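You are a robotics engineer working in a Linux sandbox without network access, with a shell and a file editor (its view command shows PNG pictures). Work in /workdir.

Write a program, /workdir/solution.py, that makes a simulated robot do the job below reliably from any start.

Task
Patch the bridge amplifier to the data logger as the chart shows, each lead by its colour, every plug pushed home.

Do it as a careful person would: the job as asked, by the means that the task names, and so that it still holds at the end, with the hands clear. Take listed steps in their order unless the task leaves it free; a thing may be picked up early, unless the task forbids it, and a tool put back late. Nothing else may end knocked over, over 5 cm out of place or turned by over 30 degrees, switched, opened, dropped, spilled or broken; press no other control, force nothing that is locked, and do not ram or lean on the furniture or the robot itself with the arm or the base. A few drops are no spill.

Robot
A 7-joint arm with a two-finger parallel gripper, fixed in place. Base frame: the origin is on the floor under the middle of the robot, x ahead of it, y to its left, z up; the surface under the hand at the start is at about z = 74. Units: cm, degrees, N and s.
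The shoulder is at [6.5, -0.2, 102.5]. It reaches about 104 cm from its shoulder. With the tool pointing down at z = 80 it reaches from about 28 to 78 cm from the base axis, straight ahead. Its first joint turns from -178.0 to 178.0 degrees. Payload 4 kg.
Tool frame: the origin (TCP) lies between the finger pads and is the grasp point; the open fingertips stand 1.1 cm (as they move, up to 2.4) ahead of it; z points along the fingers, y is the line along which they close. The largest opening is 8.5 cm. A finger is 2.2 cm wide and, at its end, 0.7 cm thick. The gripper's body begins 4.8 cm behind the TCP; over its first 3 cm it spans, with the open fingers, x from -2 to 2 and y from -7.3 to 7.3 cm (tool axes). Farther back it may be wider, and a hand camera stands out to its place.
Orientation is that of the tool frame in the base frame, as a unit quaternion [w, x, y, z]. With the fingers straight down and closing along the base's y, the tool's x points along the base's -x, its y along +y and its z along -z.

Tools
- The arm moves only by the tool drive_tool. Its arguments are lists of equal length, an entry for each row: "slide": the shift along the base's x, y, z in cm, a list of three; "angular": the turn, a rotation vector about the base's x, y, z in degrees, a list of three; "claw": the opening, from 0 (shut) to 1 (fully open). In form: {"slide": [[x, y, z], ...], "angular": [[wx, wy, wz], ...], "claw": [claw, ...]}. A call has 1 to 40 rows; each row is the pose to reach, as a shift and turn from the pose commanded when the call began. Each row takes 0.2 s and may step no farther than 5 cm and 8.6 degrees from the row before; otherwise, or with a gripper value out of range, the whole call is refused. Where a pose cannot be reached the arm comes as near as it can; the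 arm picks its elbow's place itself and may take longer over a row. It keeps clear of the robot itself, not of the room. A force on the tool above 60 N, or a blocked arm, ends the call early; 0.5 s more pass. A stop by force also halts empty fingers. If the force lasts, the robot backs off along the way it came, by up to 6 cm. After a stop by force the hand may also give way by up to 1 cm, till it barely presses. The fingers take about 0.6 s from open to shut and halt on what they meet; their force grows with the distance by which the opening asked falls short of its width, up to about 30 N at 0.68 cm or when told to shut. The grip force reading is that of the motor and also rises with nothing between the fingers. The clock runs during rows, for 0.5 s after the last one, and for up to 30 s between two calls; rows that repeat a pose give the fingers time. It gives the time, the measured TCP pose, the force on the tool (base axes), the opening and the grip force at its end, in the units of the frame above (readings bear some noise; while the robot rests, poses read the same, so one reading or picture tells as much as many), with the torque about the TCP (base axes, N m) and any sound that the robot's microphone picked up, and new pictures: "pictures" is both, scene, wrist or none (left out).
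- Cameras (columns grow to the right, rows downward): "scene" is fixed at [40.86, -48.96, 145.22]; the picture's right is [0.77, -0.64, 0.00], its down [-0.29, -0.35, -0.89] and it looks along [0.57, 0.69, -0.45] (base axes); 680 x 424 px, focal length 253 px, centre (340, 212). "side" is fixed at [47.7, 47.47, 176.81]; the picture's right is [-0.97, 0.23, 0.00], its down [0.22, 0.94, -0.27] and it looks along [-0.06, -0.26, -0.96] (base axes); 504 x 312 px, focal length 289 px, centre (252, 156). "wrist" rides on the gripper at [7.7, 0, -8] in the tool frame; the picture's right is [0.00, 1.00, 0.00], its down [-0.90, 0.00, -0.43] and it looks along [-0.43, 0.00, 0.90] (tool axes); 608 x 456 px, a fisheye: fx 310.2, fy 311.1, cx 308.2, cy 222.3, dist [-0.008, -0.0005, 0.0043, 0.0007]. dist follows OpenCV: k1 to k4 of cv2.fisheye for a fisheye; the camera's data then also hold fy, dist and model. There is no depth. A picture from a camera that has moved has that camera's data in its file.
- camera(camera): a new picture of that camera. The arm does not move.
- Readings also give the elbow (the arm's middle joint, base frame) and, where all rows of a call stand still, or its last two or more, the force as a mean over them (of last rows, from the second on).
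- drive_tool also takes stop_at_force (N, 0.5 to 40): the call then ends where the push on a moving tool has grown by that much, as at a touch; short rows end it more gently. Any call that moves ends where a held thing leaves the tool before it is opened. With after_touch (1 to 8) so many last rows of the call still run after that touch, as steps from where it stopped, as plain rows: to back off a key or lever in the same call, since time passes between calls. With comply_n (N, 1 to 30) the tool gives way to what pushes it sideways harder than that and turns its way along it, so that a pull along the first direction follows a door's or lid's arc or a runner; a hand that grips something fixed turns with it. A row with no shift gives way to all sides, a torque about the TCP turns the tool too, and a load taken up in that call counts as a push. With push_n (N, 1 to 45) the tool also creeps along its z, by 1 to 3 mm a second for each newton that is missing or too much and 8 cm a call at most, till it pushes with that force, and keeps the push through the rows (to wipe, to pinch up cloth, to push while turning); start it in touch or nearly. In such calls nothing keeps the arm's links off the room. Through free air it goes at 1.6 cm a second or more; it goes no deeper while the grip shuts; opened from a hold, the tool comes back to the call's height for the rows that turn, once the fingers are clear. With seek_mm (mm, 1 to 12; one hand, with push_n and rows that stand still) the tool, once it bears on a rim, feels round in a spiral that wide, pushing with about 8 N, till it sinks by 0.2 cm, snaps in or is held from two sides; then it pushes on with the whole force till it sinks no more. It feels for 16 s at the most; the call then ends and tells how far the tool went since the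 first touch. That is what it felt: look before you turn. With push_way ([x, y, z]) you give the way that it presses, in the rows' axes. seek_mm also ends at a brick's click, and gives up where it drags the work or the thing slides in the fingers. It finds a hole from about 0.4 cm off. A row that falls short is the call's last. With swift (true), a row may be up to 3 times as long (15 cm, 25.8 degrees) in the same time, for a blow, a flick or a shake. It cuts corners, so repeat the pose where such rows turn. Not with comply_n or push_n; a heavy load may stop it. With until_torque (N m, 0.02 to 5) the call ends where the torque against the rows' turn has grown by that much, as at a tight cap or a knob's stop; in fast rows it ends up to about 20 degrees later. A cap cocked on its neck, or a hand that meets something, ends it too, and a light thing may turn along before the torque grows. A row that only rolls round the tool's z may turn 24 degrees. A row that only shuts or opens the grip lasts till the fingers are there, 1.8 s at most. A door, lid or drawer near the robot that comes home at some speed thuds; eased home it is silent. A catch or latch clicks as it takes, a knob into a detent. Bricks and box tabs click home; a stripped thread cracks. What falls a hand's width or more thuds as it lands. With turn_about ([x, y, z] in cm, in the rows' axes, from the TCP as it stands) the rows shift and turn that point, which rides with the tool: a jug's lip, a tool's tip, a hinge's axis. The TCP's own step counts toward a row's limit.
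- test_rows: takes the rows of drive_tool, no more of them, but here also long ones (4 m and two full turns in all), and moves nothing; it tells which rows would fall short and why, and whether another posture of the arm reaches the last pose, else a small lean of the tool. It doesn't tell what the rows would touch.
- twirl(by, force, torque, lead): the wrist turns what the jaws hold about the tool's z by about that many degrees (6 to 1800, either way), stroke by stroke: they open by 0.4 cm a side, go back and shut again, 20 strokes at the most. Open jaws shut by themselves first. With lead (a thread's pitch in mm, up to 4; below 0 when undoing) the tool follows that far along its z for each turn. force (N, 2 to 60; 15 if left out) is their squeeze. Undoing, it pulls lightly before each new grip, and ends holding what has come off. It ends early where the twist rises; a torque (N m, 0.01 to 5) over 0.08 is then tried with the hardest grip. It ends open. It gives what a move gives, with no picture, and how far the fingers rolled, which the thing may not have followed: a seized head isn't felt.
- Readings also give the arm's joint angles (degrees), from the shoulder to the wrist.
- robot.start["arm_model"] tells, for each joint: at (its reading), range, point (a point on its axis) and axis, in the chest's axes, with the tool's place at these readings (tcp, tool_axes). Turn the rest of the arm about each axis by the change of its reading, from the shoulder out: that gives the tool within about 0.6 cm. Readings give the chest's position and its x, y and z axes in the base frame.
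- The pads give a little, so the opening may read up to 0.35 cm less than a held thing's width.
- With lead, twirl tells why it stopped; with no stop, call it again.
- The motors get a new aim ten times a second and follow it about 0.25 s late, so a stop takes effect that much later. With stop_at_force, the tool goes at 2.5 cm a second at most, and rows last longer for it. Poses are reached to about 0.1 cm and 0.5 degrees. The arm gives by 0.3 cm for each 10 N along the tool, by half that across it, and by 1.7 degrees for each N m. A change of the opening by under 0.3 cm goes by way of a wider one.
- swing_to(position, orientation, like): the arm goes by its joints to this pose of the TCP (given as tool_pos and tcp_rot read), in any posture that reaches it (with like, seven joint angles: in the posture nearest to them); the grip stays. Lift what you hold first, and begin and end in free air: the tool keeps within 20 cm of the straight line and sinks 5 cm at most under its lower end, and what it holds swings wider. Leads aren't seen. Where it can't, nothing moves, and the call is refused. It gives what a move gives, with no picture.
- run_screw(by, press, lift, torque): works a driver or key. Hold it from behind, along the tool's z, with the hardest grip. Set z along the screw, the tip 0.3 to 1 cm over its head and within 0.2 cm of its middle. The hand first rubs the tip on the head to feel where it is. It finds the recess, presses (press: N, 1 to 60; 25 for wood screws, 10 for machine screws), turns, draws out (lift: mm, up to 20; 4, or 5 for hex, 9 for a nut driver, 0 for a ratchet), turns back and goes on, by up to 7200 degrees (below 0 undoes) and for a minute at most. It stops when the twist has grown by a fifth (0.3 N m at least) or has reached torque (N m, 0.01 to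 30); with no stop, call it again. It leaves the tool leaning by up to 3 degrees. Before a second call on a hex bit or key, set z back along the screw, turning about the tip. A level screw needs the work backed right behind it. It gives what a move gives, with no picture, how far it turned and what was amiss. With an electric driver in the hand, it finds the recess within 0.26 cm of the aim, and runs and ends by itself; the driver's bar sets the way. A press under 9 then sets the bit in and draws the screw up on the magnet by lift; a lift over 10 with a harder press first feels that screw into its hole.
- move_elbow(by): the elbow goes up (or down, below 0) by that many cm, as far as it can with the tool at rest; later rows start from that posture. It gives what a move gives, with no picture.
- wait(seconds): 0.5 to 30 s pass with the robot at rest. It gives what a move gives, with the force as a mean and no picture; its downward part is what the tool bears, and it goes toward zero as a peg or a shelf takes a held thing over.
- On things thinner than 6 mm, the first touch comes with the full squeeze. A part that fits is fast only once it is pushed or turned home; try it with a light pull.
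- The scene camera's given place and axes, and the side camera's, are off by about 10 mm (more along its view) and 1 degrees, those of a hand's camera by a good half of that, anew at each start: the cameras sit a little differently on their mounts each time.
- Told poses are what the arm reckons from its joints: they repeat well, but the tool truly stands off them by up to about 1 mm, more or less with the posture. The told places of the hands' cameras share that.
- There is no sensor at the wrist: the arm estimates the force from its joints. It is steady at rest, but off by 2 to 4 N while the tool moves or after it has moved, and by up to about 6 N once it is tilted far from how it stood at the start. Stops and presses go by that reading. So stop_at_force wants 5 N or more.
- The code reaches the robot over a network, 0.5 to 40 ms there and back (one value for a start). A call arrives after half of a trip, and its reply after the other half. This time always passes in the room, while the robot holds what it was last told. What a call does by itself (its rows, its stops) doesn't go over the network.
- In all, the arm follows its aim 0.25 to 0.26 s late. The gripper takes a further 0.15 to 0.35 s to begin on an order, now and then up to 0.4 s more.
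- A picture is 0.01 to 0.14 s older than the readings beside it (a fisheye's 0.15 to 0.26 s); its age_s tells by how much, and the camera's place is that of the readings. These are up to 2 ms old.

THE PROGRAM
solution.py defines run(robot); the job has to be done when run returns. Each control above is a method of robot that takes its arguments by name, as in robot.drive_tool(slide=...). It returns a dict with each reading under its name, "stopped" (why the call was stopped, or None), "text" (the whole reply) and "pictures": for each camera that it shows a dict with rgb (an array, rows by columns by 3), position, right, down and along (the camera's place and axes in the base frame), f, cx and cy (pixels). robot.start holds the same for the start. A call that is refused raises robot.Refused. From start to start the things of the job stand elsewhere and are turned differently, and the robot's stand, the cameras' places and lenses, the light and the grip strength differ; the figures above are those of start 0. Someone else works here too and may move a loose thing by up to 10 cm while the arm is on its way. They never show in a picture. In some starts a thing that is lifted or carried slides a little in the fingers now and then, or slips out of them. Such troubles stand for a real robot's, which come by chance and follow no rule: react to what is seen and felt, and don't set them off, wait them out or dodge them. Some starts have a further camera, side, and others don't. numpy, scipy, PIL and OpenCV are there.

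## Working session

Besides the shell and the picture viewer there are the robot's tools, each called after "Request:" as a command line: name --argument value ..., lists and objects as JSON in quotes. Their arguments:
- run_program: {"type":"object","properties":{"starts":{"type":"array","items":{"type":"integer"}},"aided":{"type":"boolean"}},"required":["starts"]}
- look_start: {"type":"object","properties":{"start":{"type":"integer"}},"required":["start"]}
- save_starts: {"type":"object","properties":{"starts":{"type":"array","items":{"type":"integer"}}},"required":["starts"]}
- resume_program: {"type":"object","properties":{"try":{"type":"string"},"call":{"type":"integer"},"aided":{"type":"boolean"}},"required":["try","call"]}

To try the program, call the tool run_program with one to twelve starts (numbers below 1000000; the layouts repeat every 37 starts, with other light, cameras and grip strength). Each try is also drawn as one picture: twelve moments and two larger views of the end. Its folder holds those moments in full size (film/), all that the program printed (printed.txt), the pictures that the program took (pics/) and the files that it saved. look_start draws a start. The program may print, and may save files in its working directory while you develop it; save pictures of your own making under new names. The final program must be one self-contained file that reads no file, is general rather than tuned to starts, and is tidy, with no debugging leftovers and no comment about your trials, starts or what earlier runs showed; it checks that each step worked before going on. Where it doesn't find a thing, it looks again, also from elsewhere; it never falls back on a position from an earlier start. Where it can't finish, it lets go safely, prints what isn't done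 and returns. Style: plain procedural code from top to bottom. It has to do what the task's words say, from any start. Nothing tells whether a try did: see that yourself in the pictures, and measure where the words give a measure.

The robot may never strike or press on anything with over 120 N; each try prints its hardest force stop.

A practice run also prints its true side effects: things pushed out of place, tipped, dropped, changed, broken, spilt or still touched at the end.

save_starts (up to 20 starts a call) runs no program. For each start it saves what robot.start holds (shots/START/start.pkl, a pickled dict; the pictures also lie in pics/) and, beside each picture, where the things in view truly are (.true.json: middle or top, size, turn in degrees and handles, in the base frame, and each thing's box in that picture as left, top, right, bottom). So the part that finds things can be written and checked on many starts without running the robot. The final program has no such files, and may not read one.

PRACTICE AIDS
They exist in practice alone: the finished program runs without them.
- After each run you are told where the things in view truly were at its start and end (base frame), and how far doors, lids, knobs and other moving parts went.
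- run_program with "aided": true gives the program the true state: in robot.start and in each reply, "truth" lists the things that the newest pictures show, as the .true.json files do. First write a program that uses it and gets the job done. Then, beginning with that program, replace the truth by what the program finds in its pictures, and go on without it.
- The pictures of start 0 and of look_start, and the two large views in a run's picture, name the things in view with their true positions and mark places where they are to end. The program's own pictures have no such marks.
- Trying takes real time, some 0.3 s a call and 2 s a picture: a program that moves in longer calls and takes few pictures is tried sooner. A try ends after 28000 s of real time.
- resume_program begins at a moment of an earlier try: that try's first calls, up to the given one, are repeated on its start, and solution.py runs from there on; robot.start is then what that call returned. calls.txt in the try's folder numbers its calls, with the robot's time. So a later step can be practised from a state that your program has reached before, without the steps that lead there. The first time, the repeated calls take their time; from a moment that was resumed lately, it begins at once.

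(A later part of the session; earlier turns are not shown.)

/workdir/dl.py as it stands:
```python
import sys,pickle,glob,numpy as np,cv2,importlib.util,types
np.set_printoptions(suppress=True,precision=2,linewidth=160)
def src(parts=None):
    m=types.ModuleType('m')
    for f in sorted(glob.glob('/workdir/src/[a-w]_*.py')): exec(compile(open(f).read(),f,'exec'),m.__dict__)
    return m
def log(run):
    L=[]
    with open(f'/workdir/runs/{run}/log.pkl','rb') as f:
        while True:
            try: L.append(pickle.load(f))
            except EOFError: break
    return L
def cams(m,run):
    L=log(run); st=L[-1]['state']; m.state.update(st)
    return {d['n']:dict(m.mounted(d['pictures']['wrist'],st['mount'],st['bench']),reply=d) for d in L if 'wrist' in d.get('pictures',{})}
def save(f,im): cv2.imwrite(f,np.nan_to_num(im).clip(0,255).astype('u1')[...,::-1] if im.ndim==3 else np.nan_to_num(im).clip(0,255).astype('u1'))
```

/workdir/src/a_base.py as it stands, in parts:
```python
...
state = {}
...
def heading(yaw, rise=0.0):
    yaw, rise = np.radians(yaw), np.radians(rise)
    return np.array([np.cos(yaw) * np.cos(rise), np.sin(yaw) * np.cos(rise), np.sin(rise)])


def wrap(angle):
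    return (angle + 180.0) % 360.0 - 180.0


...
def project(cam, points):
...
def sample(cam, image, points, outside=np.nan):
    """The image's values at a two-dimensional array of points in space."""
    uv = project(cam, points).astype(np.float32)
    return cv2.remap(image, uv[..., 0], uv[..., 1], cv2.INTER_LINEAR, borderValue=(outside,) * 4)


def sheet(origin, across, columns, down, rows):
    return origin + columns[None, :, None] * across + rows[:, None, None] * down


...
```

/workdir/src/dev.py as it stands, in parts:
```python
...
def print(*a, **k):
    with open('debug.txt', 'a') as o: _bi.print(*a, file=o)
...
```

Request:
run_program --starts '[28,29,32,5,18,34,25,35]' --aided true

```text
start 28: the program ran to its end; ended at 35 s after 12 calls; force stops 0; side effects: none; picture: runs/009_start28/film.png
truly, at the start (base frame, cm): red lead middle [16.8, 32.9, 74.6]; red plug middle [23.9, 39.9, 74.7], turned -42.0 degrees; red plug middle [25.8, 35.8, 74.7], turned -79.0 degrees; green lead middle [39.9, 15.6, 74.4]; green plug middle [45.4, 23.6, 74.7], turned 139.0 degrees; green plug middle [48.9, 20.6, 74.7], turned 139.0 degrees; blue lead middle [25.6, 49.0, 74.3]; blue plug middle [28.3, 58.2, 74.7], turned 162.0 degrees; blue plug middle [32.7, 56.8, 74.7], turned 162.0 degrees; yellow lead middle [35.7, 21.7, 74.3]; yellow plug middle [37.8, 31.7, 74.7], turned 155.0 degrees; yellow plug middle [42.0, 29.8, 74.7], turned 155.0 degrees; white lead middle [61.5, 8.8, 74.3]; white plug middle [63.1, 18.9, 74.7], turned 158.0 degrees; white plug middle [67.4, 17.1, 74.7], turned 158.0 degrees; orange lead middle [21.4, 39.6, 74.3]
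truly, at the end (base frame, cm): red lead middle [16.8, 32.9, 74.6]; red plug middle [23.9, 39.9, 74.7], turned -42.0 degrees; red plug middle [25.8, 35.8, 74.7], turned -79.0 degrees; green lead middle [39.9, 15.6, 74.4]; green plug middle [45.4, 23.6, 74.7], turned 139.0 degrees; green plug middle [48.9, 20.6, 74.7], turned 139.0 degrees; blue lead middle [25.6, 49.0, 74.3]; blue plug middle [28.3, 58.2, 74.7], turned 162.0 degrees; blue plug middle [32.7, 56.8, 74.7], turned 162.0 degrees; yellow lead middle [35.7, 21.7, 74.3]; yellow plug middle [37.8, 31.7, 74.7], turned 155.0 degrees; yellow plug middle [42.0, 29.8, 74.7], turned 155.0 degrees; white lead middle [61.5, 8.8, 74.3]; white plug middle [63.1, 18.9, 74.7], turned 158.0 degrees; white plug middle [67.4, 17.1, 74.7], turned 158.0 degrees; orange lead middle [21.4, 39.6, 74.3]

start 29: the program ran to its end; ended at 35 s after 12 calls; force stops 0; side effects: none; picture: runs/009_start29/film.png
truly, at the start (base frame, cm): red lead middle [25.4, 46.7, 74.8]; red plug middle [26.3, 56.6, 74.7], turned 165.0 degrees; red plug middle [30.7, 55.4, 74.7], turned 165.0 degrees; green lead middle [39.5, 18.2, 74.3]; green plug middle [46.3, 25.7, 74.7], turned 125.0 degrees; green plug middle [48.9, 21.9, 74.7], turned 125.0 degrees; blue lead middle [18.7, 39.5, 74.3]; blue plug middle [25.6, 47.0, 74.7], turned 125.0 degrees; blue plug middle [28.2, 43.2, 74.7], turned 125.0 degrees; yellow lead middle [35.2, 26.0, 74.3]; yellow plug middle [41.5, 34.0, 74.7], turned 129.0 degrees; yellow plug middle [44.4, 30.4, 74.7], turned 129.0 degrees; white lead middle [57.1, 13.2, 74.3]; white plug middle [66.6, 17.0, 74.7], turned 101.0 degrees; white plug middle [67.2, 12.4, 74.7], turned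 99.0 degrees; orange lead middle [27.0, 27.2, 74.3]
truly, at the end (base frame, cm): red lead middle [25.4, 46.7, 74.8]; red plug middle [26.3, 56.6, 74.7], turned 165.0 degrees; red plug middle [30.7, 55.4, 74.7], turned 165.0 degrees; green lead middle [39.5, 18.2, 74.3]; green plug middle [46.3, 25.7, 74.7], turned 125.0 degrees; green plug middle [48.9, 21.9, 74.7], turned 125.0 degrees; blue lead middle [18.7, 39.5, 74.3]; blue plug middle [25.6, 47.0, 74.7], turned 125.0 degrees; blue plug middle [28.2, 43.2, 74.7], turned 125.0 degrees; yellow lead middle [35.2, 26.0, 74.3]; yellow plug middle [41.5, 34.0, 74.7], turned 129.0 degrees; yellow plug middle [44.4, 30.4, 74.7], turned 129.0 degrees; white lead middle [57.1, 13.2, 74.3]; white plug middle [66.6, 17.0, 74.7], turned 101.0 degrees; white plug middle [67.2, 12.4, 74.7], turned 99.0 degrees; orange lead middle [27.0, 27.2, 74.3]

start 32: the program ran to its end; ended at 37 s after 12 calls; force stops 0; side effects: none; picture: runs/009_start32/film.png
truly, at the start (base frame, cm): red lead middle [37.7, 16.3, 74.3]; red plug middle [47.2, 20.0, 74.7], turned 99.0 degrees; red plug middle [47.8, 15.4, 74.7], turned 96.0 degrees; green lead middle [34.5, -13.8, 74.3]; green plug middle [44.0, -10.1, 74.7], turned 98.0 degrees; green plug middle [44.6, -14.7, 74.7], turned 98.0 degrees; blue lead middle [37.5, 30.8, 74.3]; blue plug middle [47.5, 28.8, 74.7], turned 66.0 degrees; blue plug middle [45.6, 24.7, 74.7], turned 66.0 degrees; yellow lead middle [38.0, 0.3, 74.3]; yellow plug middle [48.1, -0.1, 74.7], turned 75.0 degrees; yellow plug middle [46.9, -4.5, 74.7], turned 75.0 degrees; white lead middle [35.2, -35.6, 74.3]; white plug middle [42.0, -28.0, 74.7], turned 125.0 degrees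; white plug middle [44.6, -31.8, 74.7], turned 125.0 degrees; orange lead middle [32.3, 8.9, 74.3]
truly, at the end (base frame, cm): red lead middle [37.7, 16.3, 74.3]; red plug middle [47.2, 20.0, 74.7], turned 99.0 degrees; red plug middle [47.8, 15.4, 74.7], turned 96.0 degrees; green lead middle [34.5, -13.8, 74.3]; green plug middle [44.0, -10.1, 74.7], turned 98.0 degrees; green plug middle [44.6, -14.7, 74.7], turned 98.0 degrees; blue lead middle [37.5, 30.8, 74.3]; blue plug middle [47.5, 28.8, 74.7], turned 66.0 degrees; blue plug middle [45.6, 24.7, 74.7], turned 66.0 degrees; yellow lead middle [38.0, 0.3, 74.3]; yellow plug middle [48.1, -0.1, 74.7], turned 75.0 degrees; yellow plug middle [46.9, -4.5, 74.7], turned 75.0 degrees; white lead middle [35.2, -35.6, 74.3]; white plug middle [42.0, -28.0, 74.7], turned 125.0 degrees; white plug middle [44.6, -31.8, 74.7], turned 125.0 degrees; orange lead middle [32.3, 8.9, 74.3]

start 5: the program ran to its end; ended at 34 s after 12 calls; force stops 0; side effects: none; picture: runs/009_start5/film.png
truly, at the start (base frame, cm): red lead middle [29.7, 46.3, 74.3]; red plug middle [31.2, 56.6, 74.7], turned 151.0 degrees; red plug middle [35.2, 54.4, 74.7], turned 151.0 degrees; green lead middle [46.0, 14.9, 74.3]; green plug middle [50.0, 24.2, 74.7], turned 144.0 degrees; green plug middle [53.7, 21.5, 74.7], turned 144.0 degrees; blue lead middle [17.7, 35.2, 74.3]; blue plug middle [21.2, 44.8, 74.7], turned 147.0 degrees; blue plug middle [25.1, 42.3, 74.7], turned 147.0 degrees; yellow lead middle [37.4, 23.0, 74.3]; yellow plug middle [43.3, 31.3, 74.7], turned 131.0 degrees; yellow plug middle [46.4, 27.9, 74.7], turned 131.0 degrees; white lead middle [69.4, 5.1, 74.3]; white plug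 middle [70.1, 15.2, 74.7], turned 163.0 degrees; white plug middle [74.5, 13.9, 74.7], turned 163.0 degrees; orange lead middle [30.1, 26.7, 74.3]
truly, at the end (base frame, cm): red lead middle [29.7, 46.3, 74.3]; red plug middle [31.2, 56.6, 74.7], turned 151.0 degrees; red plug middle [35.2, 54.4, 74.7], turned 151.0 degrees; green lead middle [46.0, 14.9, 74.3]; green plug middle [50.0, 24.2, 74.7], turned 144.0 degrees; green plug middle [53.7, 21.5, 74.7], turned 144.0 degrees; blue lead middle [17.7, 35.2, 74.3]; blue plug middle [21.2, 44.8, 74.7], turned 147.0 degrees; blue plug middle [25.1, 42.3, 74.7], turned 147.0 degrees; yellow lead middle [37.4, 23.0, 74.3]; yellow plug middle [43.3, 31.3, 74.7], turned 131.0 degrees; yellow plug middle [46.4, 27.9, 74.7], turned 131.0 degrees; white lead middle [69.4, 5.1, 74.3]; white plug middle [70.1, 15.2, 74.7], turned 163.0 degrees; white plug middle [74.5, 13.9, 74.7], turned 163.0 degrees; orange lead middle [30.1, 26.7, 74.3]

start 18: the program ran to its end; ended at 34 s after 12 calls; force stops 0; side effects: none; picture: runs/009_start18/film.png
truly, at the start (base frame, cm): red lead middle [49.5, -14.5, 74.3]; red plug middle [59.1, -18.0, 74.7], turned 57.0 degrees; red plug middle [56.6, -21.9, 74.7], turned 57.0 degrees; green lead middle [34.2, -31.9, 74.3]; green plug middle [41.7, -38.8, 74.7], turned 34.0 degrees; green plug middle [37.9, -41.4, 74.7], turned 34.0 degrees; blue lead middle [62.4, -17.9, 74.3]; blue plug middle [70.7, -21.6, 74.7], turned 71.0 degrees; blue plug middle [69.2, -25.9, 74.7], turned 71.0 degrees; yellow lead middle [43.9, -20.3, 74.9]; yellow plug middle [46.7, -29.1, 74.7], turned -156.0 degrees; yellow plug middle [43.0, -30.3, 74.7], turned 172.0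 degrees; white lead middle [21.2, -45.0, 74.3]; white plug middle [27.2, -53.4, 74.7], turned 19.0 degrees; white plug middle [22.8, -54.9, 74.7], turned 26.0 degrees; orange lead middle [41.4, -19.5, 74.3]
truly, at the end (base frame, cm): red lead middle [49.5, -14.5, 74.3]; red plug middle [59.1, -18.0, 74.7], turned 57.0 degrees; red plug middle [56.6, -21.9, 74.7], turned 57.0 degrees; green lead middle [34.2, -31.9, 74.3]; green plug middle [41.7, -38.8, 74.7], turned 34.0 degrees; green plug middle [37.9, -41.4, 74.7], turned 34.0 degrees; blue lead middle [62.4, -17.9, 74.3]; blue plug middle [70.7, -21.6, 74.7], turned 71.0 degrees; blue plug middle [69.2, -25.9, 74.7], turned 71.0 degrees; yellow lead middle [43.9, -20.3, 74.9]; yellow plug middle [46.7, -29.1, 74.7], turned -156.0 degrees; yellow plug middle [43.0, -30.3, 74.7], turned 172.0 degrees; white lead middle [21.2, -45.0, 74.3]; white plug middle [27.2, -53.4, 74.7], turned 19.0 degrees; white plug middle [22.8, -54.9, 74.7], turned 26.0 degrees; orange lead middle [41.4, -19.5, 74.3]

start 34: the program ran to its end; ended at 36 s after 12 calls; force stops 0; side effects: none; picture: runs/009_start34/film.png
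truly, at the start (base frame, cm): red lead middle [30.3, 40.1, 74.3]; red plug middle [31.9, 50.4, 74.7], turned 157.0 degrees; red plug middle [36.0, 48.1, 74.7], turned 163.0 degrees; green lead middle [44.4, 24.7, 74.3]; green plug middle [51.2, 32.3, 74.7], turned 125.0 degrees; green plug middle [53.9, 28.5, 74.7], turned 125.0 degrees; blue lead middle [28.4, 58.3, 74.3]; blue plug middle [35.5, 65.6, 74.7], turned 123.0 degrees; blue plug middle [38.0, 61.7, 74.7], turned 123.0 degrees; yellow lead middle [36.7, 30.9, 74.4]; yellow plug middle [43.9, 38.0, 74.7], turned 124.0 degrees; yellow plug middle [46.3, 34.2, 74.7], turned 121.0 degrees; white lead middle [66.4, 22.6, 74.3]; white plug middle [74.9, 28.2, 74.7], turned 110.0 degrees; white plug middle [76.5, 23.9, 74.7], turned 110.0 degrees; orange lead middle [32.6, 33.3, 74.4]
truly, at the end (base frame, cm): red lead middle [30.3, 40.1, 74.3]; red plug middle [31.9, 50.4, 74.7], turned 157.0 degrees; red plug middle [36.0, 48.1, 74.7], turned 163.0 degrees; green lead middle [44.4, 24.7, 74.3]; green plug middle [51.2, 32.3, 74.7], turned 125.0 degrees; green plug middle [53.9, 28.5, 74.7], turned 125.0 degrees; blue lead middle [28.4, 58.3, 74.3]; blue plug middle [35.5, 65.6, 74.7], turned 123.0 degrees; blue plug middle [38.0, 61.7, 74.7], turned 123.0 degrees; yellow lead middle [36.7, 30.9, 74.4]; yellow plug middle [43.9, 38.0, 74.7], turned 124.0 degrees; yellow plug middle [46.3, 34.2, 74.7], turned 121.0 degrees; white lead middle [66.4, 22.6, 74.3]; white plug middle [74.9, 28.2, 74.7], turned 110.0 degrees; white plug middle [76.5, 23.9, 74.7], turned 110.0 degrees; orange lead middle [32.6, 33.3, 74.4]

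start 25: the program ran to its end; ended at 36 s after 12 calls; force stops 0; side effects: none; picture: runs/009_start25/film.png
truly, at the start (base frame, cm): red lead middle [21.1, 40.2, 74.3]; red plug middle [27.6, 48.1, 74.7], turned 128.0 degrees; red plug middle [30.3, 44.4, 74.7], turned 127.0 degrees; green lead middle [44.6, 22.0, 74.3]; green plug middle [49.4, 31.0, 74.7], turned 139.0 degrees; green plug middle [52.9, 27.9, 74.7], turned 139.0 degrees; blue lead middle [19.4, 47.1, 74.3]; blue plug middle [23.8, 56.3, 74.7], turned 142.0 degrees; blue plug middle [27.4, 53.5, 74.7], turned 142.0 degrees; yellow lead middle [34.8, 23.9, 74.3]; yellow plug middle [39.9, 32.7, 74.7], turned 137.0 degrees; yellow plug middle [43.3, 29.5, 74.7], turned 137.0 degrees; white lead middle [61.1, 13.3, 74.3]; white plug middle [69.9, 18.9, 74.7], turned 96.0 degrees; white plug middle [70.5, 14.4, 74.7], turned 96.0 degrees; orange lead middle [31.2, 33.8, 74.3]
truly, at the end (base frame, cm): red lead middle [21.1, 40.2, 74.3]; red plug middle [27.6, 48.1, 74.7], turned 128.0 degrees; red plug middle [30.3, 44.4, 74.7], turned 127.0 degrees; green lead middle [44.6, 22.0, 74.3]; green plug middle [49.4, 31.0, 74.7], turned 139.0 degrees; green plug middle [52.9, 27.9, 74.7], turned 139.0 degrees; blue lead middle [19.4, 47.1, 74.3]; blue plug middle [23.8, 56.3, 74.7], turned 142.0 degrees; blue plug middle [27.4, 53.5, 74.7], turned 142.0 degrees; yellow lead middle [34.8, 23.9, 74.3]; yellow plug middle [39.9, 32.7, 74.7], turned 137.0 degrees; yellow plug middle [43.3, 29.5, 74.7], turned 137.0 degrees; white lead middle [61.1, 13.3, 74.3]; white plug middle [69.9, 18.9, 74.7], turned 96.0 degrees; white plug middle [70.5, 14.4, 74.7], turned 96.0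 degrees; orange lead middle [31.2, 33.8, 74.3]

start 35: the program ran to its end; ended at 35 s after 12 calls; force stops 0; side effects: none; picture: runs/009_start35/film.png
truly, at the start (base frame, cm): red lead middle [13.2, 45.0, 74.3]; red plug middle [14.6, 55.0, 74.7], turned 159.0 degrees; red plug middle [18.9, 53.4, 74.7], turned 159.0 degrees; green lead middle [33.1, 34.2, 74.3]; green plug middle [39.1, 42.4, 74.7], turned 131.0 degrees; green plug middle [42.1, 38.9, 74.7], turned 131.0 degrees; blue lead middle [12.9, 54.4, 74.3]; blue plug middle [17.7, 63.4, 74.7], turned 139.0 degrees; blue plug middle [21.2, 60.3, 74.7], turned 139.0 degrees; yellow lead middle [25.1, 40.9, 74.3]; yellow plug middle [32.3, 48.0, 74.7], turned 121.0 degrees; yellow plug middle [34.7, 44.1, 74.7], turned 121.0 degrees; white lead middle [57.6, 17.1, 74.3]; white plug middle [57.6, 27.3, 74.7], turned 167.0 degrees; white plug middle [62.1, 26.2, 74.7], turned 167.0 degrees; orange lead middle [19.0, 49.9, 74.9]
truly, at the end (base frame, cm): red lead middle [13.2, 45.0, 74.3]; red plug middle [14.6, 55.0, 74.7], turned 159.0 degrees; red plug middle [18.9, 53.4, 74.7], turned 159.0 degrees; green lead middle [33.1, 34.2, 74.3]; green plug middle [39.1, 42.4, 74.7], turned 131.0 degrees; green plug middle [42.1, 38.9, 74.7], turned 131.0 degrees; blue lead middle [12.9, 54.4, 74.3]; blue plug middle [17.7, 63.4, 74.7], turned 139.0 degrees; blue plug middle [21.2, 60.3, 74.7], turned 139.0 degrees; yellow lead middle [25.1, 40.9, 74.3]; yellow plug middle [32.3, 48.0, 74.7], turned 121.0 degrees; yellow plug middle [34.7, 44.1, 74.7], turned 121.0 degrees; white lead middle [57.6, 17.1, 74.3]; white plug middle [57.6, 27.3, 74.7], turned 167.0 degrees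; white plug middle [62.1, 26.2, 74.7], turned 167.0 degrees; orange lead middle [19.0, 49.9, 74.9]
```

```bash
cd /workdir; for r in runs/009*; do echo $r; grep -v '^  #' $r/debug.txt; grep '^  #' $r/debug.txt | sed -n '2p;4p;9p;12p' | sed 's/.* q / q /' | tr '\n' ';'; echo; done
cat > t7.py <<'E'
from dl import *
m=src()
def runs(): return [r[5:] for r in sorted(glob.glob('runs/007_start*')) if r[14:] in '1 12 14 15 27 36'.split()]+[r[5:] for r in sorted(glob.glob('runs/00[89]_*'))]
if __name__=='__main__':
  out=[]
  for r in runs():
    C=cams(m,r); c=list(C.values())[-2]
    cell=.1
    im=m.sample(c,c['rgb'].astype('f4'),m.sheet(.7*m.Z,m.X,np.arange(-26,-2,cell),m.Y,np.arange(-31,32,cell)))
    mat=np.nanmedian(im.reshape(-1,3),0)
    l=np.nan_to_num(np.log(im+8)-np.log(mat+8))
    a,b=l[...,0]-l[...,1],(l[...,0]+l[...,1])/2-l[...,2]; lum=l.mean(2)
    mask=((np.hypot(a,b)>.3)|(lum<-.6)).astype('u1')
    mask=cv2.erode(mask,cv2.getStructuringElement(2,(11,11)))
    n,lab,st,ce=cv2.connectedComponentsWithStats(mask)
    print(r,mat.round(),' '.join('%.0f/%.1f/%.1f'%(np.degrees(np.arctan2(np.median(b[lab==k]),np.median(a[lab==k]))),np.median(np.hypot(a,b)[lab==k]),np.median(lum[lab==k])) for k in range(1,n) if 25<st[k,4]<400))
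E
python3 t7.py
```

```text
runs/009_start18
panels: 58 sightings of sockets, error 0.09 px
[ 50.66 -39.05  74.02 -44.98] [ 0.17  0.3   0.81 -0.75 -0.16  0.04]
 q -119 33 -118 110 -136 -69 -46 ; q -93 27 -74 118 -99 -35 -77 ; q -87 62 -70 64 -125 -91 -16 ; q -44 63 -66 57 -130 -90 -50 ;
runs/009_start25
panels: 59 sightings of sockets, error 0.12 px
[50.   39.84 74.05 44.78] [-0.28 -0.61 -0.89 -0.13 -0.09 -0.69]
 q -42 32 -118 110 -138 -68 -44 ; q -13 31 -75 115 -102 -32 -65 ; q -0 64 -69 59 -124 -92 -8 ; q 37 62 -67 64 -129 -88 -48 ;
runs/009_start28
panels: 59 sightings of sockets, error 0.21 px
[46.44 36.13 74.   45.11] [-0.03  0.16  0.03 -0.06 -0.23  0.63]
 q -42 32 -118 110 -137 -68 -45 ; q -29 25 -86 125 -102 -27 -67 ; q -8 61 -71 71 -125 -89 -11 ; q 32 58 -69 77 -131 -83 -54 ;
runs/009_start29
panels: 57 sightings of sockets, error 0.12 px
[46.15 36.53 74.13 44.86] [-0.18  0.3  -0.84  0.3  -0.15 -0.43]
 q -41 32 -118 110 -137 -68 -45 ; q -27 24 -85 125 -104 -27 -67 ; q -7 60 -71 71 -125 -89 -12 ; q 34 57 -68 76 -132 -84 -54 ;
runs/009_start32
panels: 58 sightings of sockets, error 0.29 px
[53.18 -2.1  73.94  0.18] [-0.84 -0.11  0.11  0.36 -0.44  0.62]
 q -85 32 -118 110 -137 -68 -45 ; q -94 19 -110 135 -105 -27 -76 ; q -62 56 -73 86 -127 -84 -15 ; q -14 51 -69 90 -136 -76 -60 ;
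runs/009_start34
panels: 59 sightings of sockets, error 0.15 px
[53.28 43.29 74.04 45.05] [-0.6  -0.51 -0.94  0.02 -0.31  0.36]
 q -42 32 -118 110 -137 -67 -45 ; q -7 36 -72 108 -102 -36 -62 ; q 8 67 -66 43 -122 -97 -1 ; q 42 65 -65 49 -128 -94 -40 ;
runs/009_start35
panels: 57 sightings of sockets, error 0.24 px
[39.02 50.44 73.95 44.64] [-0.76  0.57 -0.14  0.45  0.05  0.13]
 q -29 32 -118 110 -138 -68 -44 ; q 22 21 -59 116 -102 -37 -88 ; q 10 58 -65 71 -131 -85 -25 ; q 58 64 -59 45 -133 -91 -51 ;
runs/009_start5
panels: 59 sightings of sockets, error 0.19 px
[53.45 36.48 74.12 44.81] [-0.69  0.34  0.75  0.12 -0.14 -0.31]
 q -49 32 -118 110 -137 -68 -45 ; q -25 32 -81 118 -103 -30 -58 ; q -2 65 -69 52 -122 -95 -1 ; q 30 61 -68 67 -129 -88 -45 ;
007_start1 [107.  97.  90.] -102/0.1/-0.8 175/0.7/-0.9 169/0.4/-1.3 -175/0.7/-0.2 79/0.9/0.3 79/0.9/0.2 41/0.7/0.0 43/0.7/-0.0 -120/0.9/-0.5 -121/0.9/-0.7
007_start12 [ 99. 100. 102.] 172/0.6/-0.8 179/0.6/-0.3 78/0.7/0.2 77/0.7/0.3 54/1.0/0.0 54/1.0/-0.0 28/1.2/-0.4 -121/0.8/-0.4 27/1.2/-0.5 -120/0.8/-0.6
007_start14 [126. 121. 110.] 26/0.0/-1.4 112/0.0/-1.4 173/0.7/-0.3 170/0.7/-0.5 77/0.7/0.2 76/0.7/0.3 53/0.9/-0.0 53/1.0/-0.1 -119/0.8/-0.5 -118/0.8/-0.6
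007_start15 [108. 100.  94.] -179/0.7/-0.3 78/0.8/0.2 77/0.7/0.3 50/0.9/0.0 49/0.9/0.0 12/0.7/-0.1 16/0.8/-0.2 -118/0.7/-0.4 -119/0.8/-0.4
007_start27 [87. 87. 84.] -103/0.1/-1.5 -106/0.1/-0.9 -103/0.1/-1.3 174/0.7/-0.3 176/0.7/-0.3 78/0.7/0.2 77/0.7/0.3 55/1.0/-0.1 52/0.9/-0.0 13/0.8/-0.2 20/0.9/-0.3
007_start36 [96. 88. 82.] 179/0.7/-0.4 -175/0.7/-0.2 77/0.6/0.3 76/0.6/0.2 44/0.8/0.0 44/0.8/0.0 10/0.8/-0.2 16/0.9/-0.4 -121/0.9/-0.6
008_start16 [114. 116. 112.] 175/0.8/-0.3 178/0.8/-0.2 79/0.9/0.3 78/0.8/0.2 48/0.8/0.0 49/0.9/0.0 -122/1.0/-0.6 -122/1.0/-0.7
008_start18 [78. 73. 71.] 52/0.1/-1.4 73/0.1/-1.3 180/0.7/-0.4 -166/0.6/-0.2 79/0.9/0.2 78/0.8/0.2 77/1.0/-0.1 43/0.7/0.1 45/0.8/0.1 14/0.8/-0.1 19/0.9/-0.3
008_start2 [115. 105.  90.] -121/0.1/-1.4 -93/0.1/-1.3 176/0.9/-0.3 177/0.9/-0.2 -110/0.1/-0.7 80/1.0/0.1 79/0.8/0.2 56/1.1/-0.1 55/1.1/-0.3 19/0.7/-0.9 -120/0.9/-0.7 13/0.8/-0.8 -119/0.9/-0.9
008_start28 [80. 84. 88.] -178/0.6/-0.3 -171/0.6/-0.2 76/0.6/0.3 76/0.6/0.3 55/1.1/-0.3 30/1.2/-0.5 25/0.9/-0.5 53/1.0/-0.2
008_start29 [158. 156. 156.] -83/0.0/-1.3 -175/0.8/-0.2 -173/0.8/-0.2 85/0.7/0.2 83/0.7/0.2 54/0.8/0.0 53/0.9/-0.0 -118/0.8/-0.3 -119/0.8/-0.3
008_start31 [96. 98. 95.] 177/0.8/-0.2 176/0.8/-0.2 50/0.9/0.0 79/0.9/0.3 46/0.8/0.1 79/0.9/0.2 21/1.1/-0.3 22/1.1/-0.4 -117/0.7/-0.8
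009_start18 [75. 71. 70.] 53/0.1/-1.3 70/0.1/-1.3 172/0.6/-1.0 170/0.6/-0.9 76/0.7/0.2 78/0.8/0.3 48/0.8/0.1 49/0.9/0.1 14/0.8/-0.0 21/0.9/-0.1
009_start25 [94. 93. 94.] 151/0.0/-2.5 -116/0.1/-1.3 -125/0.1/-1.2 -142/0.0/-0.7 171/0.7/-1.1 169/0.7/-1.0 80/1.1/-0.0 81/1.0/0.1 55/1.0/-0.0 53/1.0/0.0 26/1.1/-0.3 26/1.1/-0.3 -123/1.0/-0.3 -123/1.0/-0.3
009_start28 [80. 85. 88.] 170/0.7/-0.7 42/0.1/-0.9 168/0.7/-0.8 -72/0.0/-0.8 77/0.8/0.0 78/0.8/0.2 54/1.0/-0.1 30/1.1/-0.3 25/1.0/-0.7 54/1.1/-0.1
009_start29 [153. 151. 150.] -70/0.0/-1.4 -69/0.0/-1.3 174/0.7/-0.6 173/0.7/-0.5 79/0.9/-0.1 78/0.8/0.1 56/0.9/-0.0 54/0.9/-0.0 -118/0.8/-0.2 -118/0.8/-0.3
009_start32 [88. 86. 82.] -113/0.1/-1.4 -118/0.1/-1.4 171/0.7/-0.8 169/0.7/-0.8 78/0.9/0.0 76/0.7/0.2 54/1.0/0.0 54/1.0/-0.0 14/0.8/-0.1 16/0.8/-0.1 -119/0.9/-0.4 -119/0.9/-0.4
009_start34 [117. 105.  97.] -127/0.2/-2.6 179/0.7/-0.6 176/0.6/-0.7 79/0.7/0.2 78/0.7/0.2 48/0.8/0.0 6/0.7/0.0 1/0.7/-0.1
009_start35 [82. 85. 85.] -103/0.0/-1.4 99/0.0/-1.4 177/0.5/-1.0 171/0.5/-0.9 76/0.7/0.1 76/0.7/0.2 45/0.8/0.2 48/0.8/0.2 17/0.8/-0.1 35/0.8/-0.8 16/0.8/-0.6 -122/0.9/-0.1 -122/0.9/-0.3
009_start5 [103. 111. 111.] -115/0.1/-1.5 -119/0.1/-1.4 167/0.7/-0.7 167/0.7/-0.5 78/0.8/0.2 78/0.8/0.2 55/1.0/-0.0 54/1.0/-0.1 -119/0.9/-0.6 -121/0.9/-0.6 20/1.0/-0.7
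```

```bash
cd /workdir; cat > t8.py <<'E'
from t7 import *
out=[]
for r in runs():
    if not r.startswith('009'): continue
    C=cams(m,r); c=list(C.values())[-4]; out.append(c['rgb'])
save('v/a.png',np.vstack([np.hstack(out[:3]),np.hstack(out[3:6])]))
E
python3 t8.py
```

```text
(no output)
```

View /workdir/v/a.png

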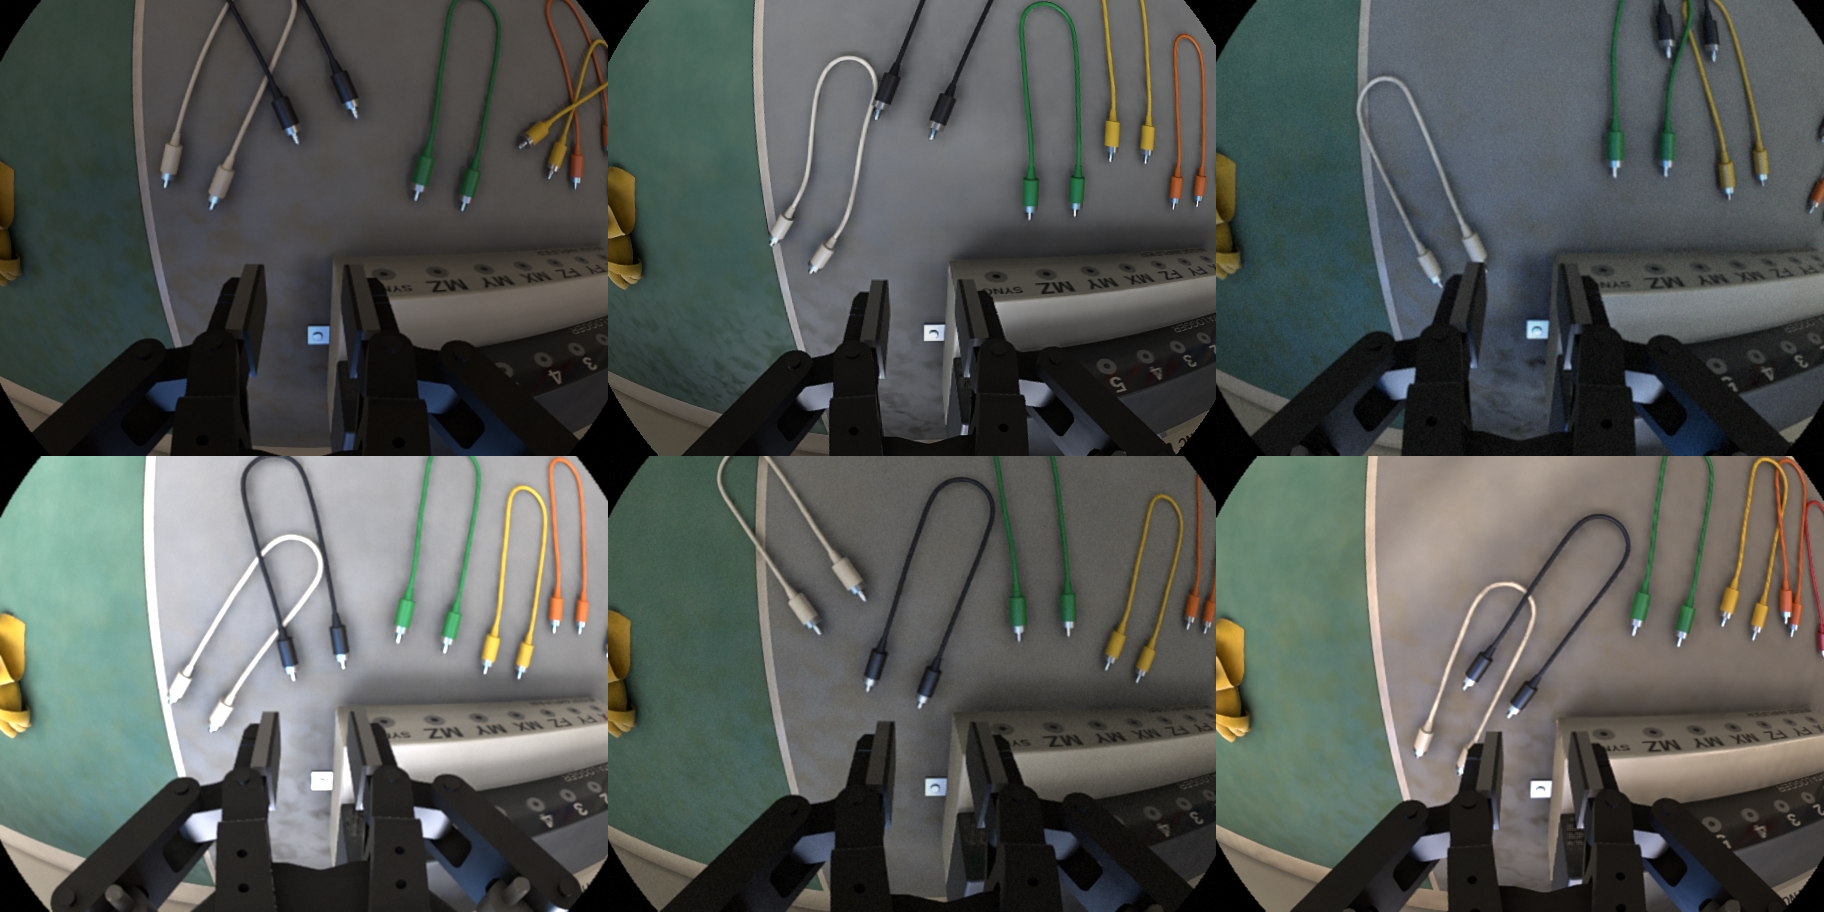

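```bash
cd /workdir; cat > src/c_plug.py <<'E'


# ---------------------------------------------------------------- seeing plugs

# Hue and its tolerance for each coloured lead.
HUES = {"red": (-4, 20), "orange": (22, 10), "yellow": (46, 13), "green": (140, 55), "blue": (215, 40)}
COLOURS = [*HUES, "white", "black"]

# A plug's barrel: its radius and half its length. A plug's pose is [x, y, z, yaw, rise].
RADIUS, HALF = 0.7, 1.15


def tints(cam):
    """The picture as hue, saturation and lightness against its surroundings."""
    if "tints" not in cam:
        rgb = cv2.GaussianBlur(cam["rgb"].astype(np.float32), (0, 0), 0.8) / state["white"]
        level = rgb.mean(2)
        a, b = rgb @ np.float32([1, -0.5, -0.5]), rgb @ np.float32([0, 0.866, -0.866])
        around = cv2.resize(cv2.medianBlur(cv2.resize(level.clip(0, 255).astype(np.uint8), None, fx=0.25, fy=0.25), 27),
                            level.shape[::-1])
        cam["tints"] = (np.degrees(np.arctan2(b, a)), np.hypot(a, b) / (level + 12),
                        np.log((level + 8) / (around + 8.0)).astype(np.float32))
    return cam["tints"]


def ramp(values, low, high):
    return np.clip((values - low) / (high - low), 0, 1)


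def likeness(cam, colour):
    """How much each pixel looks like that lead, from 0 to 1."""
    if colour not in cam:
        hue, saturation, light = tints(cam)
        if colour == "white":
            like = ramp(light, -0.02, 0.22) * ramp(saturation, 0.36, 0.22)
        elif colour == "black":
            like = ramp(light, -0.3, -0.9) * ramp(saturation, 0.5, 0.3)
        else:
            middle, width = HUES[colour]
            like = ramp(saturation, 0.15, 0.5) * ramp(np.abs(wrap(hue - middle)), width + 4, width - 2)
        cam[colour] = like.astype(np.float32)
    return cam[colour]


def outline(cam, pose):
    """Points on a sheet through the plug that faces the camera, and how far the plug's colour covers each."""
    axis, view = heading(*pose[3:]), pose[:3] - cam["place"]
    side = np.cross(axis, view)
    slant = axis @ view / np.linalg.norm(side)
    along, across = np.arange(-2.9, 2.3, 0.1), np.arange(-1.15, 1.2, 0.1)
    s, u = along[:, None], np.abs(across)[None, :]
    bulge = np.sqrt(np.clip(RADIUS ** 2 - u ** 2, 0, None))
    barrel = np.minimum(RADIUS - u, np.minimum(HALF + slant * bulge - s, HALF + abs(slant) * bulge + s))
    tail = np.minimum(np.interp(s, [-2.2, -2.1, -HALF], [0.21, 0.28, 0.42]) - u, -s)
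    return (sheet(pose[:3], side / np.linalg.norm(side), across, axis, along),
            ramp(np.maximum(barrel, tail), -0.12, 0.12))


def misfit(cams, colour, pose):
    """Seen minus expected colour round a plug at this pose, scaled so that seeing nothing gives 1."""
    errors = []
    for cam in cams:
        points, cover = outline(cam, pose)
        errors.append((sample(cam, likeness(cam, colour), points, 0.0) - cover) / np.linalg.norm(cover))
    return np.ravel(errors) / np.sqrt(len(cams))


def fit_plug(cams, colour, pose, free):
    """Adjust the `free` parts of a pose to the pictures; the pose and its score (up to 1)."""
    pose = np.array(pose, float)
    steps = np.diag([0.06, 0.06, 0.06, 2.0, 2.0])[free]
    for _ in range(12):
        slopes = np.array([misfit(cams, colour, pose + d) - misfit(cams, colour, pose - d) for d in steps]) / 2
        change = np.linalg.solve(slopes @ slopes.T + 1e-4 * np.eye(len(free)), -slopes @ misfit(cams, colour, pose))
        pose += change.clip(-4, 4) @ steps
        if np.abs(change).max() < 0.05:
            break
    return pose, 1 - np.sum(misfit(cams, colour, pose) ** 2)


def hidden(cam, points):
    """Which of these places on the bench are out of the picture, or behind the fingers or the instruments."""
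    uv = project(cam, points)
    tall, wide = cam["rgb"].shape[:2]
    out = (np.hypot(uv[..., 0] - cam["cx"], uv[..., 1] - cam["cy"]) > 0.85 * cam["f"]) | (uv[..., 1] < 6)
    fingers = uv[..., 1] - cam["cy"] > 0.13 * cam["f"] + 0.3 * np.clip(np.abs(uv[..., 0] - cam["cx"]) - 80, 0, None)
    return out | fingers | ((points[..., 0] > -0.8) & (np.abs(points[..., 1]) < 17.8))


def spot_plugs(cam, colour):
    """The plugs of that colour lying in a picture, best first, as (score, pose)."""
    cell = 0.15
    points = sheet(RADIUS * Z, X, np.arange(-36, 16, cell), Y, np.arange(-46, 46, cell))
    like = sample(cam, likeness(cam, colour), points, 0.0) * ~hidden(cam, points)
    blobs = cv2.GaussianBlur(like, (0, 0), 3) - cv2.GaussianBlur(like, (0, 0), 12)
    found = []
    for _ in range(8):
        i, j = np.unravel_index(blobs.argmax(), blobs.shape)
        if blobs[i, j] < 0.38:
            break
        cv2.circle(blobs, (int(j), int(i)), 8, 0, -1)
        poses = [np.r_[points[i, j], yaw, 0] for yaw in range(0, 180, 15)]
        pose = min(poses, key=lambda p: sum(np.sum(misfit([cam], colour, p + [0, 0, 0, back, 0]) ** 2) for back in (0, 180)))
        pose, score = max((fit_plug([cam], colour, pose + [0, 0, 0, back, 0], [0, 1, 3]) for back in (0, 180)),
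                          key=lambda fit: fit[1])
        pose[3] = wrap(pose[3])
        if score > 0.4 and all(np.linalg.norm(pose[:2] - other[:2]) > 1.2 for _, other in found):
            found.append((score, pose))
    return sorted(found, key=lambda pair: -pair[0])
E
cat > t9.py <<'E'
from t7 import *
import json,re,time
def white(C):
    c=list(C.values())[-2]
    im=m.sample(c,c['rgb'].astype('f4'),m.sheet(0*m.Z,m.X,np.arange(-22,-2,.5),m.Y,np.arange(-25,25,.5)))
    w=np.nanmedian(im.reshape(-1,3),0); m.state['white']=(w/w.mean()).astype('f4')
BGR={'red':(255,0,0),'orange':(255,128,0),'yellow':(255,255,0),'green':(0,255,0),'blue':(0,128,255),'white':(255,255,255),'black':(255,0,255)}
def draw(im,c,pose,col,txt=''):
    a=m.heading(*pose[3:]); n=m.heading(pose[3]+90)
    P=np.array([pose[:3]+s*a+u*n for s,u in ((-1.15,-.7),(1.15,-.7),(2.65,0),(1.15,.7),(-1.15,.7))])
    uv=m.project(c,P); cv2.polylines(im,[(uv*16).astype('i4')],True,BGR[col],1,cv2.LINE_AA,4)
    if txt: cv2.putText(im,txt,tuple((uv[2]+[-10,14]).astype(int)),0,.4,BGR[col])
if __name__=='__main__':
  for r in runs():
    C=cams(m,r); white(C); cs=list(C.values())[-4 if r[2]=='9' else -3:]
    t=time.time(); s=''
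    for col in m.COLOURS:
        al=sorted([(sc,p,k) for k,c in enumerate(cs) for sc,p in m.spot_plugs(c,col)],key=lambda x:-x[0]); keep=[]
        for sc,p,k in al:
            for q in keep:
                if np.hypot(*(p-q[1])[:2])<1.3:
                    if abs(m.wrap(p[3]-q[1][3]))>20: q[2]+='!'
                    break
            else: keep.append([sc,p,''])
        s+=' %s '%col[:3]+','.join('%02.0f%s'%(100*q[0],q[2]) for q in keep)
    print(r[4:],s,'%.0fs'%(time.time()-t))
E
python3 t9.py
```

```text
start1  red 97,95,76,75,70 ora 87,84,48,48,45 yel 97,96,47,47,46,45 gre 99,98 blu 95,94 whi 89,68,65,60,58,56,55,53,52,52,51,49,45 bla 89,87,65,64!,51,50 8s
start12  red 97,97,74,46,46 ora 96!,95,48 yel 98,97,49 gre 98,98 blu 98,98,49,43 whi 85,82,66,65,57,56,54,54,53,53,48,48 bla 90,89,66,65,64,60,43 7s
start14  red 95,95,73,50 ora 94,94,44 yel 96,96,49,47,46 gre 99,98 blu 98,90,58,49 whi 67,64,61,61,57,55,54,54,54,53,53,52,51,50,48,43,41 bla 84,82,63,62,58,56,51 6s
start15  red 95,94,77,45,44 ora 93!,93,55,48 yel 96,95,53,49,47! gre 99,98,50 blu 98,98,56!,52 whi 89,70,64,58,56,54,54,54,53,52,51,50,44,40 bla 72!,68,68!,62,59,54 7s
start27  red 97,96,74,45 ora 96,92 yel 97,97,52,47,46,45 gre 99,99 blu 98,96,47,44 whi 85!,58,57,56,56,52,50,50,49,48,48,47,44 bla 86,85,75,69,67,66,65,57,49 7s
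start36  red 93,93,77,76,61 ora 86,82,47 yel 97,96,48,44 gre 98,97 blu 91,90,44 whi 86,84,71,70,59,58,57,56,55,55,54,52,51,50,46 bla 88,87,67,61!,50 6s
start16  red 97,96,71,45,45,42 ora 96,94,54,48,47,46 yel 97,97,50,45,44,44 gre 99,99 blu 92,92,56,55 whi 87,71,62,58,58,56,51,51,48 bla 81,75!,70,65,63,59,57,51 6s
start18  red 96,95,76,63,43 ora 93,86,58,58,49 yel 96,95,47,44!,42 gre 98,98 blu 99,89 whi 94,92,67,62,57,57,57,56,56,54,52,51,51,50,48,46 bla 86,78!,66!,64,50,49 7s
start2  red 97,96,77,50 ora 96,96,47,46 yel 98,97,48,46,45 gre 98,98 blu 98,96,55,54 whi 85,71,65,65,64,61,55,54,53,52,50,49,49,48,40 bla 88,87,71,65,63!,59 7s
start28  red 94,82!,78!,60!,60,52,47 ora 94,93,58,56,56,51,49,43 yel 95,93,52!! gre 98,97 blu 97,97 whi 85,85,63,61,58,55,51,48,47 bla 84,73,72,56!,49,42 6s
start29  red 96,96,74!,59,58 ora 94,94,56,50,49,48,46 yel 97,97,56!,49,47,47 gre 98,98 blu 98,94,44,44 whi 92,79,74,63,60!,53,52,45,44,43,41 bla 87,86,82,69,66 8s
start31  red 97,97,71,52,51,49 ora 94,92,59,54,52,46,46 yel 97,96,46,45,45,45 gre 98,98 blu 98,98 whi 92,91,82,60,59,58,57,55,53,53,52,52 bla 90,86,69,66,66,53,49 5s
start18  red 96,96,73,53,52,51,44 ora 94,88,58,50 yel 96,96,57,51,41,41 gre 99,98 blu 98,98,48 whi 94,94,65,63,62,59,57,57,55,55,54,53,53,51,50,50,48,47,44 bla 85,80,64!,63,50 6s
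start25  red 97,97,72,44 ora 96,95,49,45,45,43,43 yel 97,96,46,44,43 gre 99,99 blu 96,96,41 whi 86,74,71,63,59,59,58,58,56,56,55,53,52,51,51,50,44 bla 98!,95,64,61,57!,50,49 7s
start28  red 96,91,75,62,50 ora 94,92,57,51,45,44 yel 97,96,45!,45 gre 98,98 blu 98,98 whi 96!,78,69,65,61,56,56,56,55,54,53,52,52,52,51,50,50,45,44,44 bla 92,84,59,59,55,51,50,50,49,48 7s
start29  red 96,96,74,54,49,48 ora 95,95,46,46,45,44 yel 98,98,46,46,45,45,43 gre 98,98 blu 99,95 whi 91,72,72,70,65,62,62!,61,60,58,57,56,56,52,51,48,48,41,40 bla 91,88,69,68 9s
start32  red 97,97,73,45 ora 95,95,46,45,45 yel 97,97,46,45,44,44,42 gre 99,99 blu 99,99,59,49 whi 84,80,70,69,66,64,61,61,60,59,57,56,55,55,53,46,45,44 bla 83,74,64,63 6s
start34  red 88,85!,75,56,56,48,47 ora 84,72,58,50,48 yel 97,97,58,48,47!,43 gre 98,98 blu 97,93,61,52 whi 71,59,57,56,56,55,55,54,53,53,52,50,50,47,43 bla 65,64,63!,58!,55,51,51,50 7s
start35  red 95,86!,74,55,54,46 ora 89,88,55!,53,48 yel 97,97,54,47,43 gre 99,99 blu 94,92,60,56 whi 83,81,73,72,62,60,60,58,55,54,53,53,53,52,51,50,47,46,45,42 bla 88,87,65,61,49,49,48,48 8s
start5  red 96,96,73,48,46 ora 96,95,46 yel 97!,97,45,44 gre 99,99 blu 97,95,51!,43 whi 82,78,69,62,56,55,55,54,50,50,50,49,49,49,48,47,46 bla 82,80,55,51,50,48,48 6s
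```

```bash
cd /workdir; cat > t10.py <<'E'
from t9 import *
out=[];out2=[]
for r in sys.argv[2:]:
    r,k=r.split(':'); C=cams(m,r); white(C); c=list(C.values())[int(k)]; im=c['rgb'].copy()
    col=sys.argv[1]
    lk=np.dstack([m.likeness(c,col)*200]*3).astype('u1')
    for sc,p in m.spot_plugs(c,col): draw(im,c,p,'red','%.0f'%(100*sc))
    out.append(np.vstack([im[:330],lk[:330]]))
save('v/a.png',np.hstack(out))
E
python3 t10.py white 009_start34:-4 009_start29:-4 009_start28:-4; cp v/a.png v/b.png; python3 t10.py black 009_start34:-4 009_start32:-4 007_start15:-2
```

```text
(no output)
```

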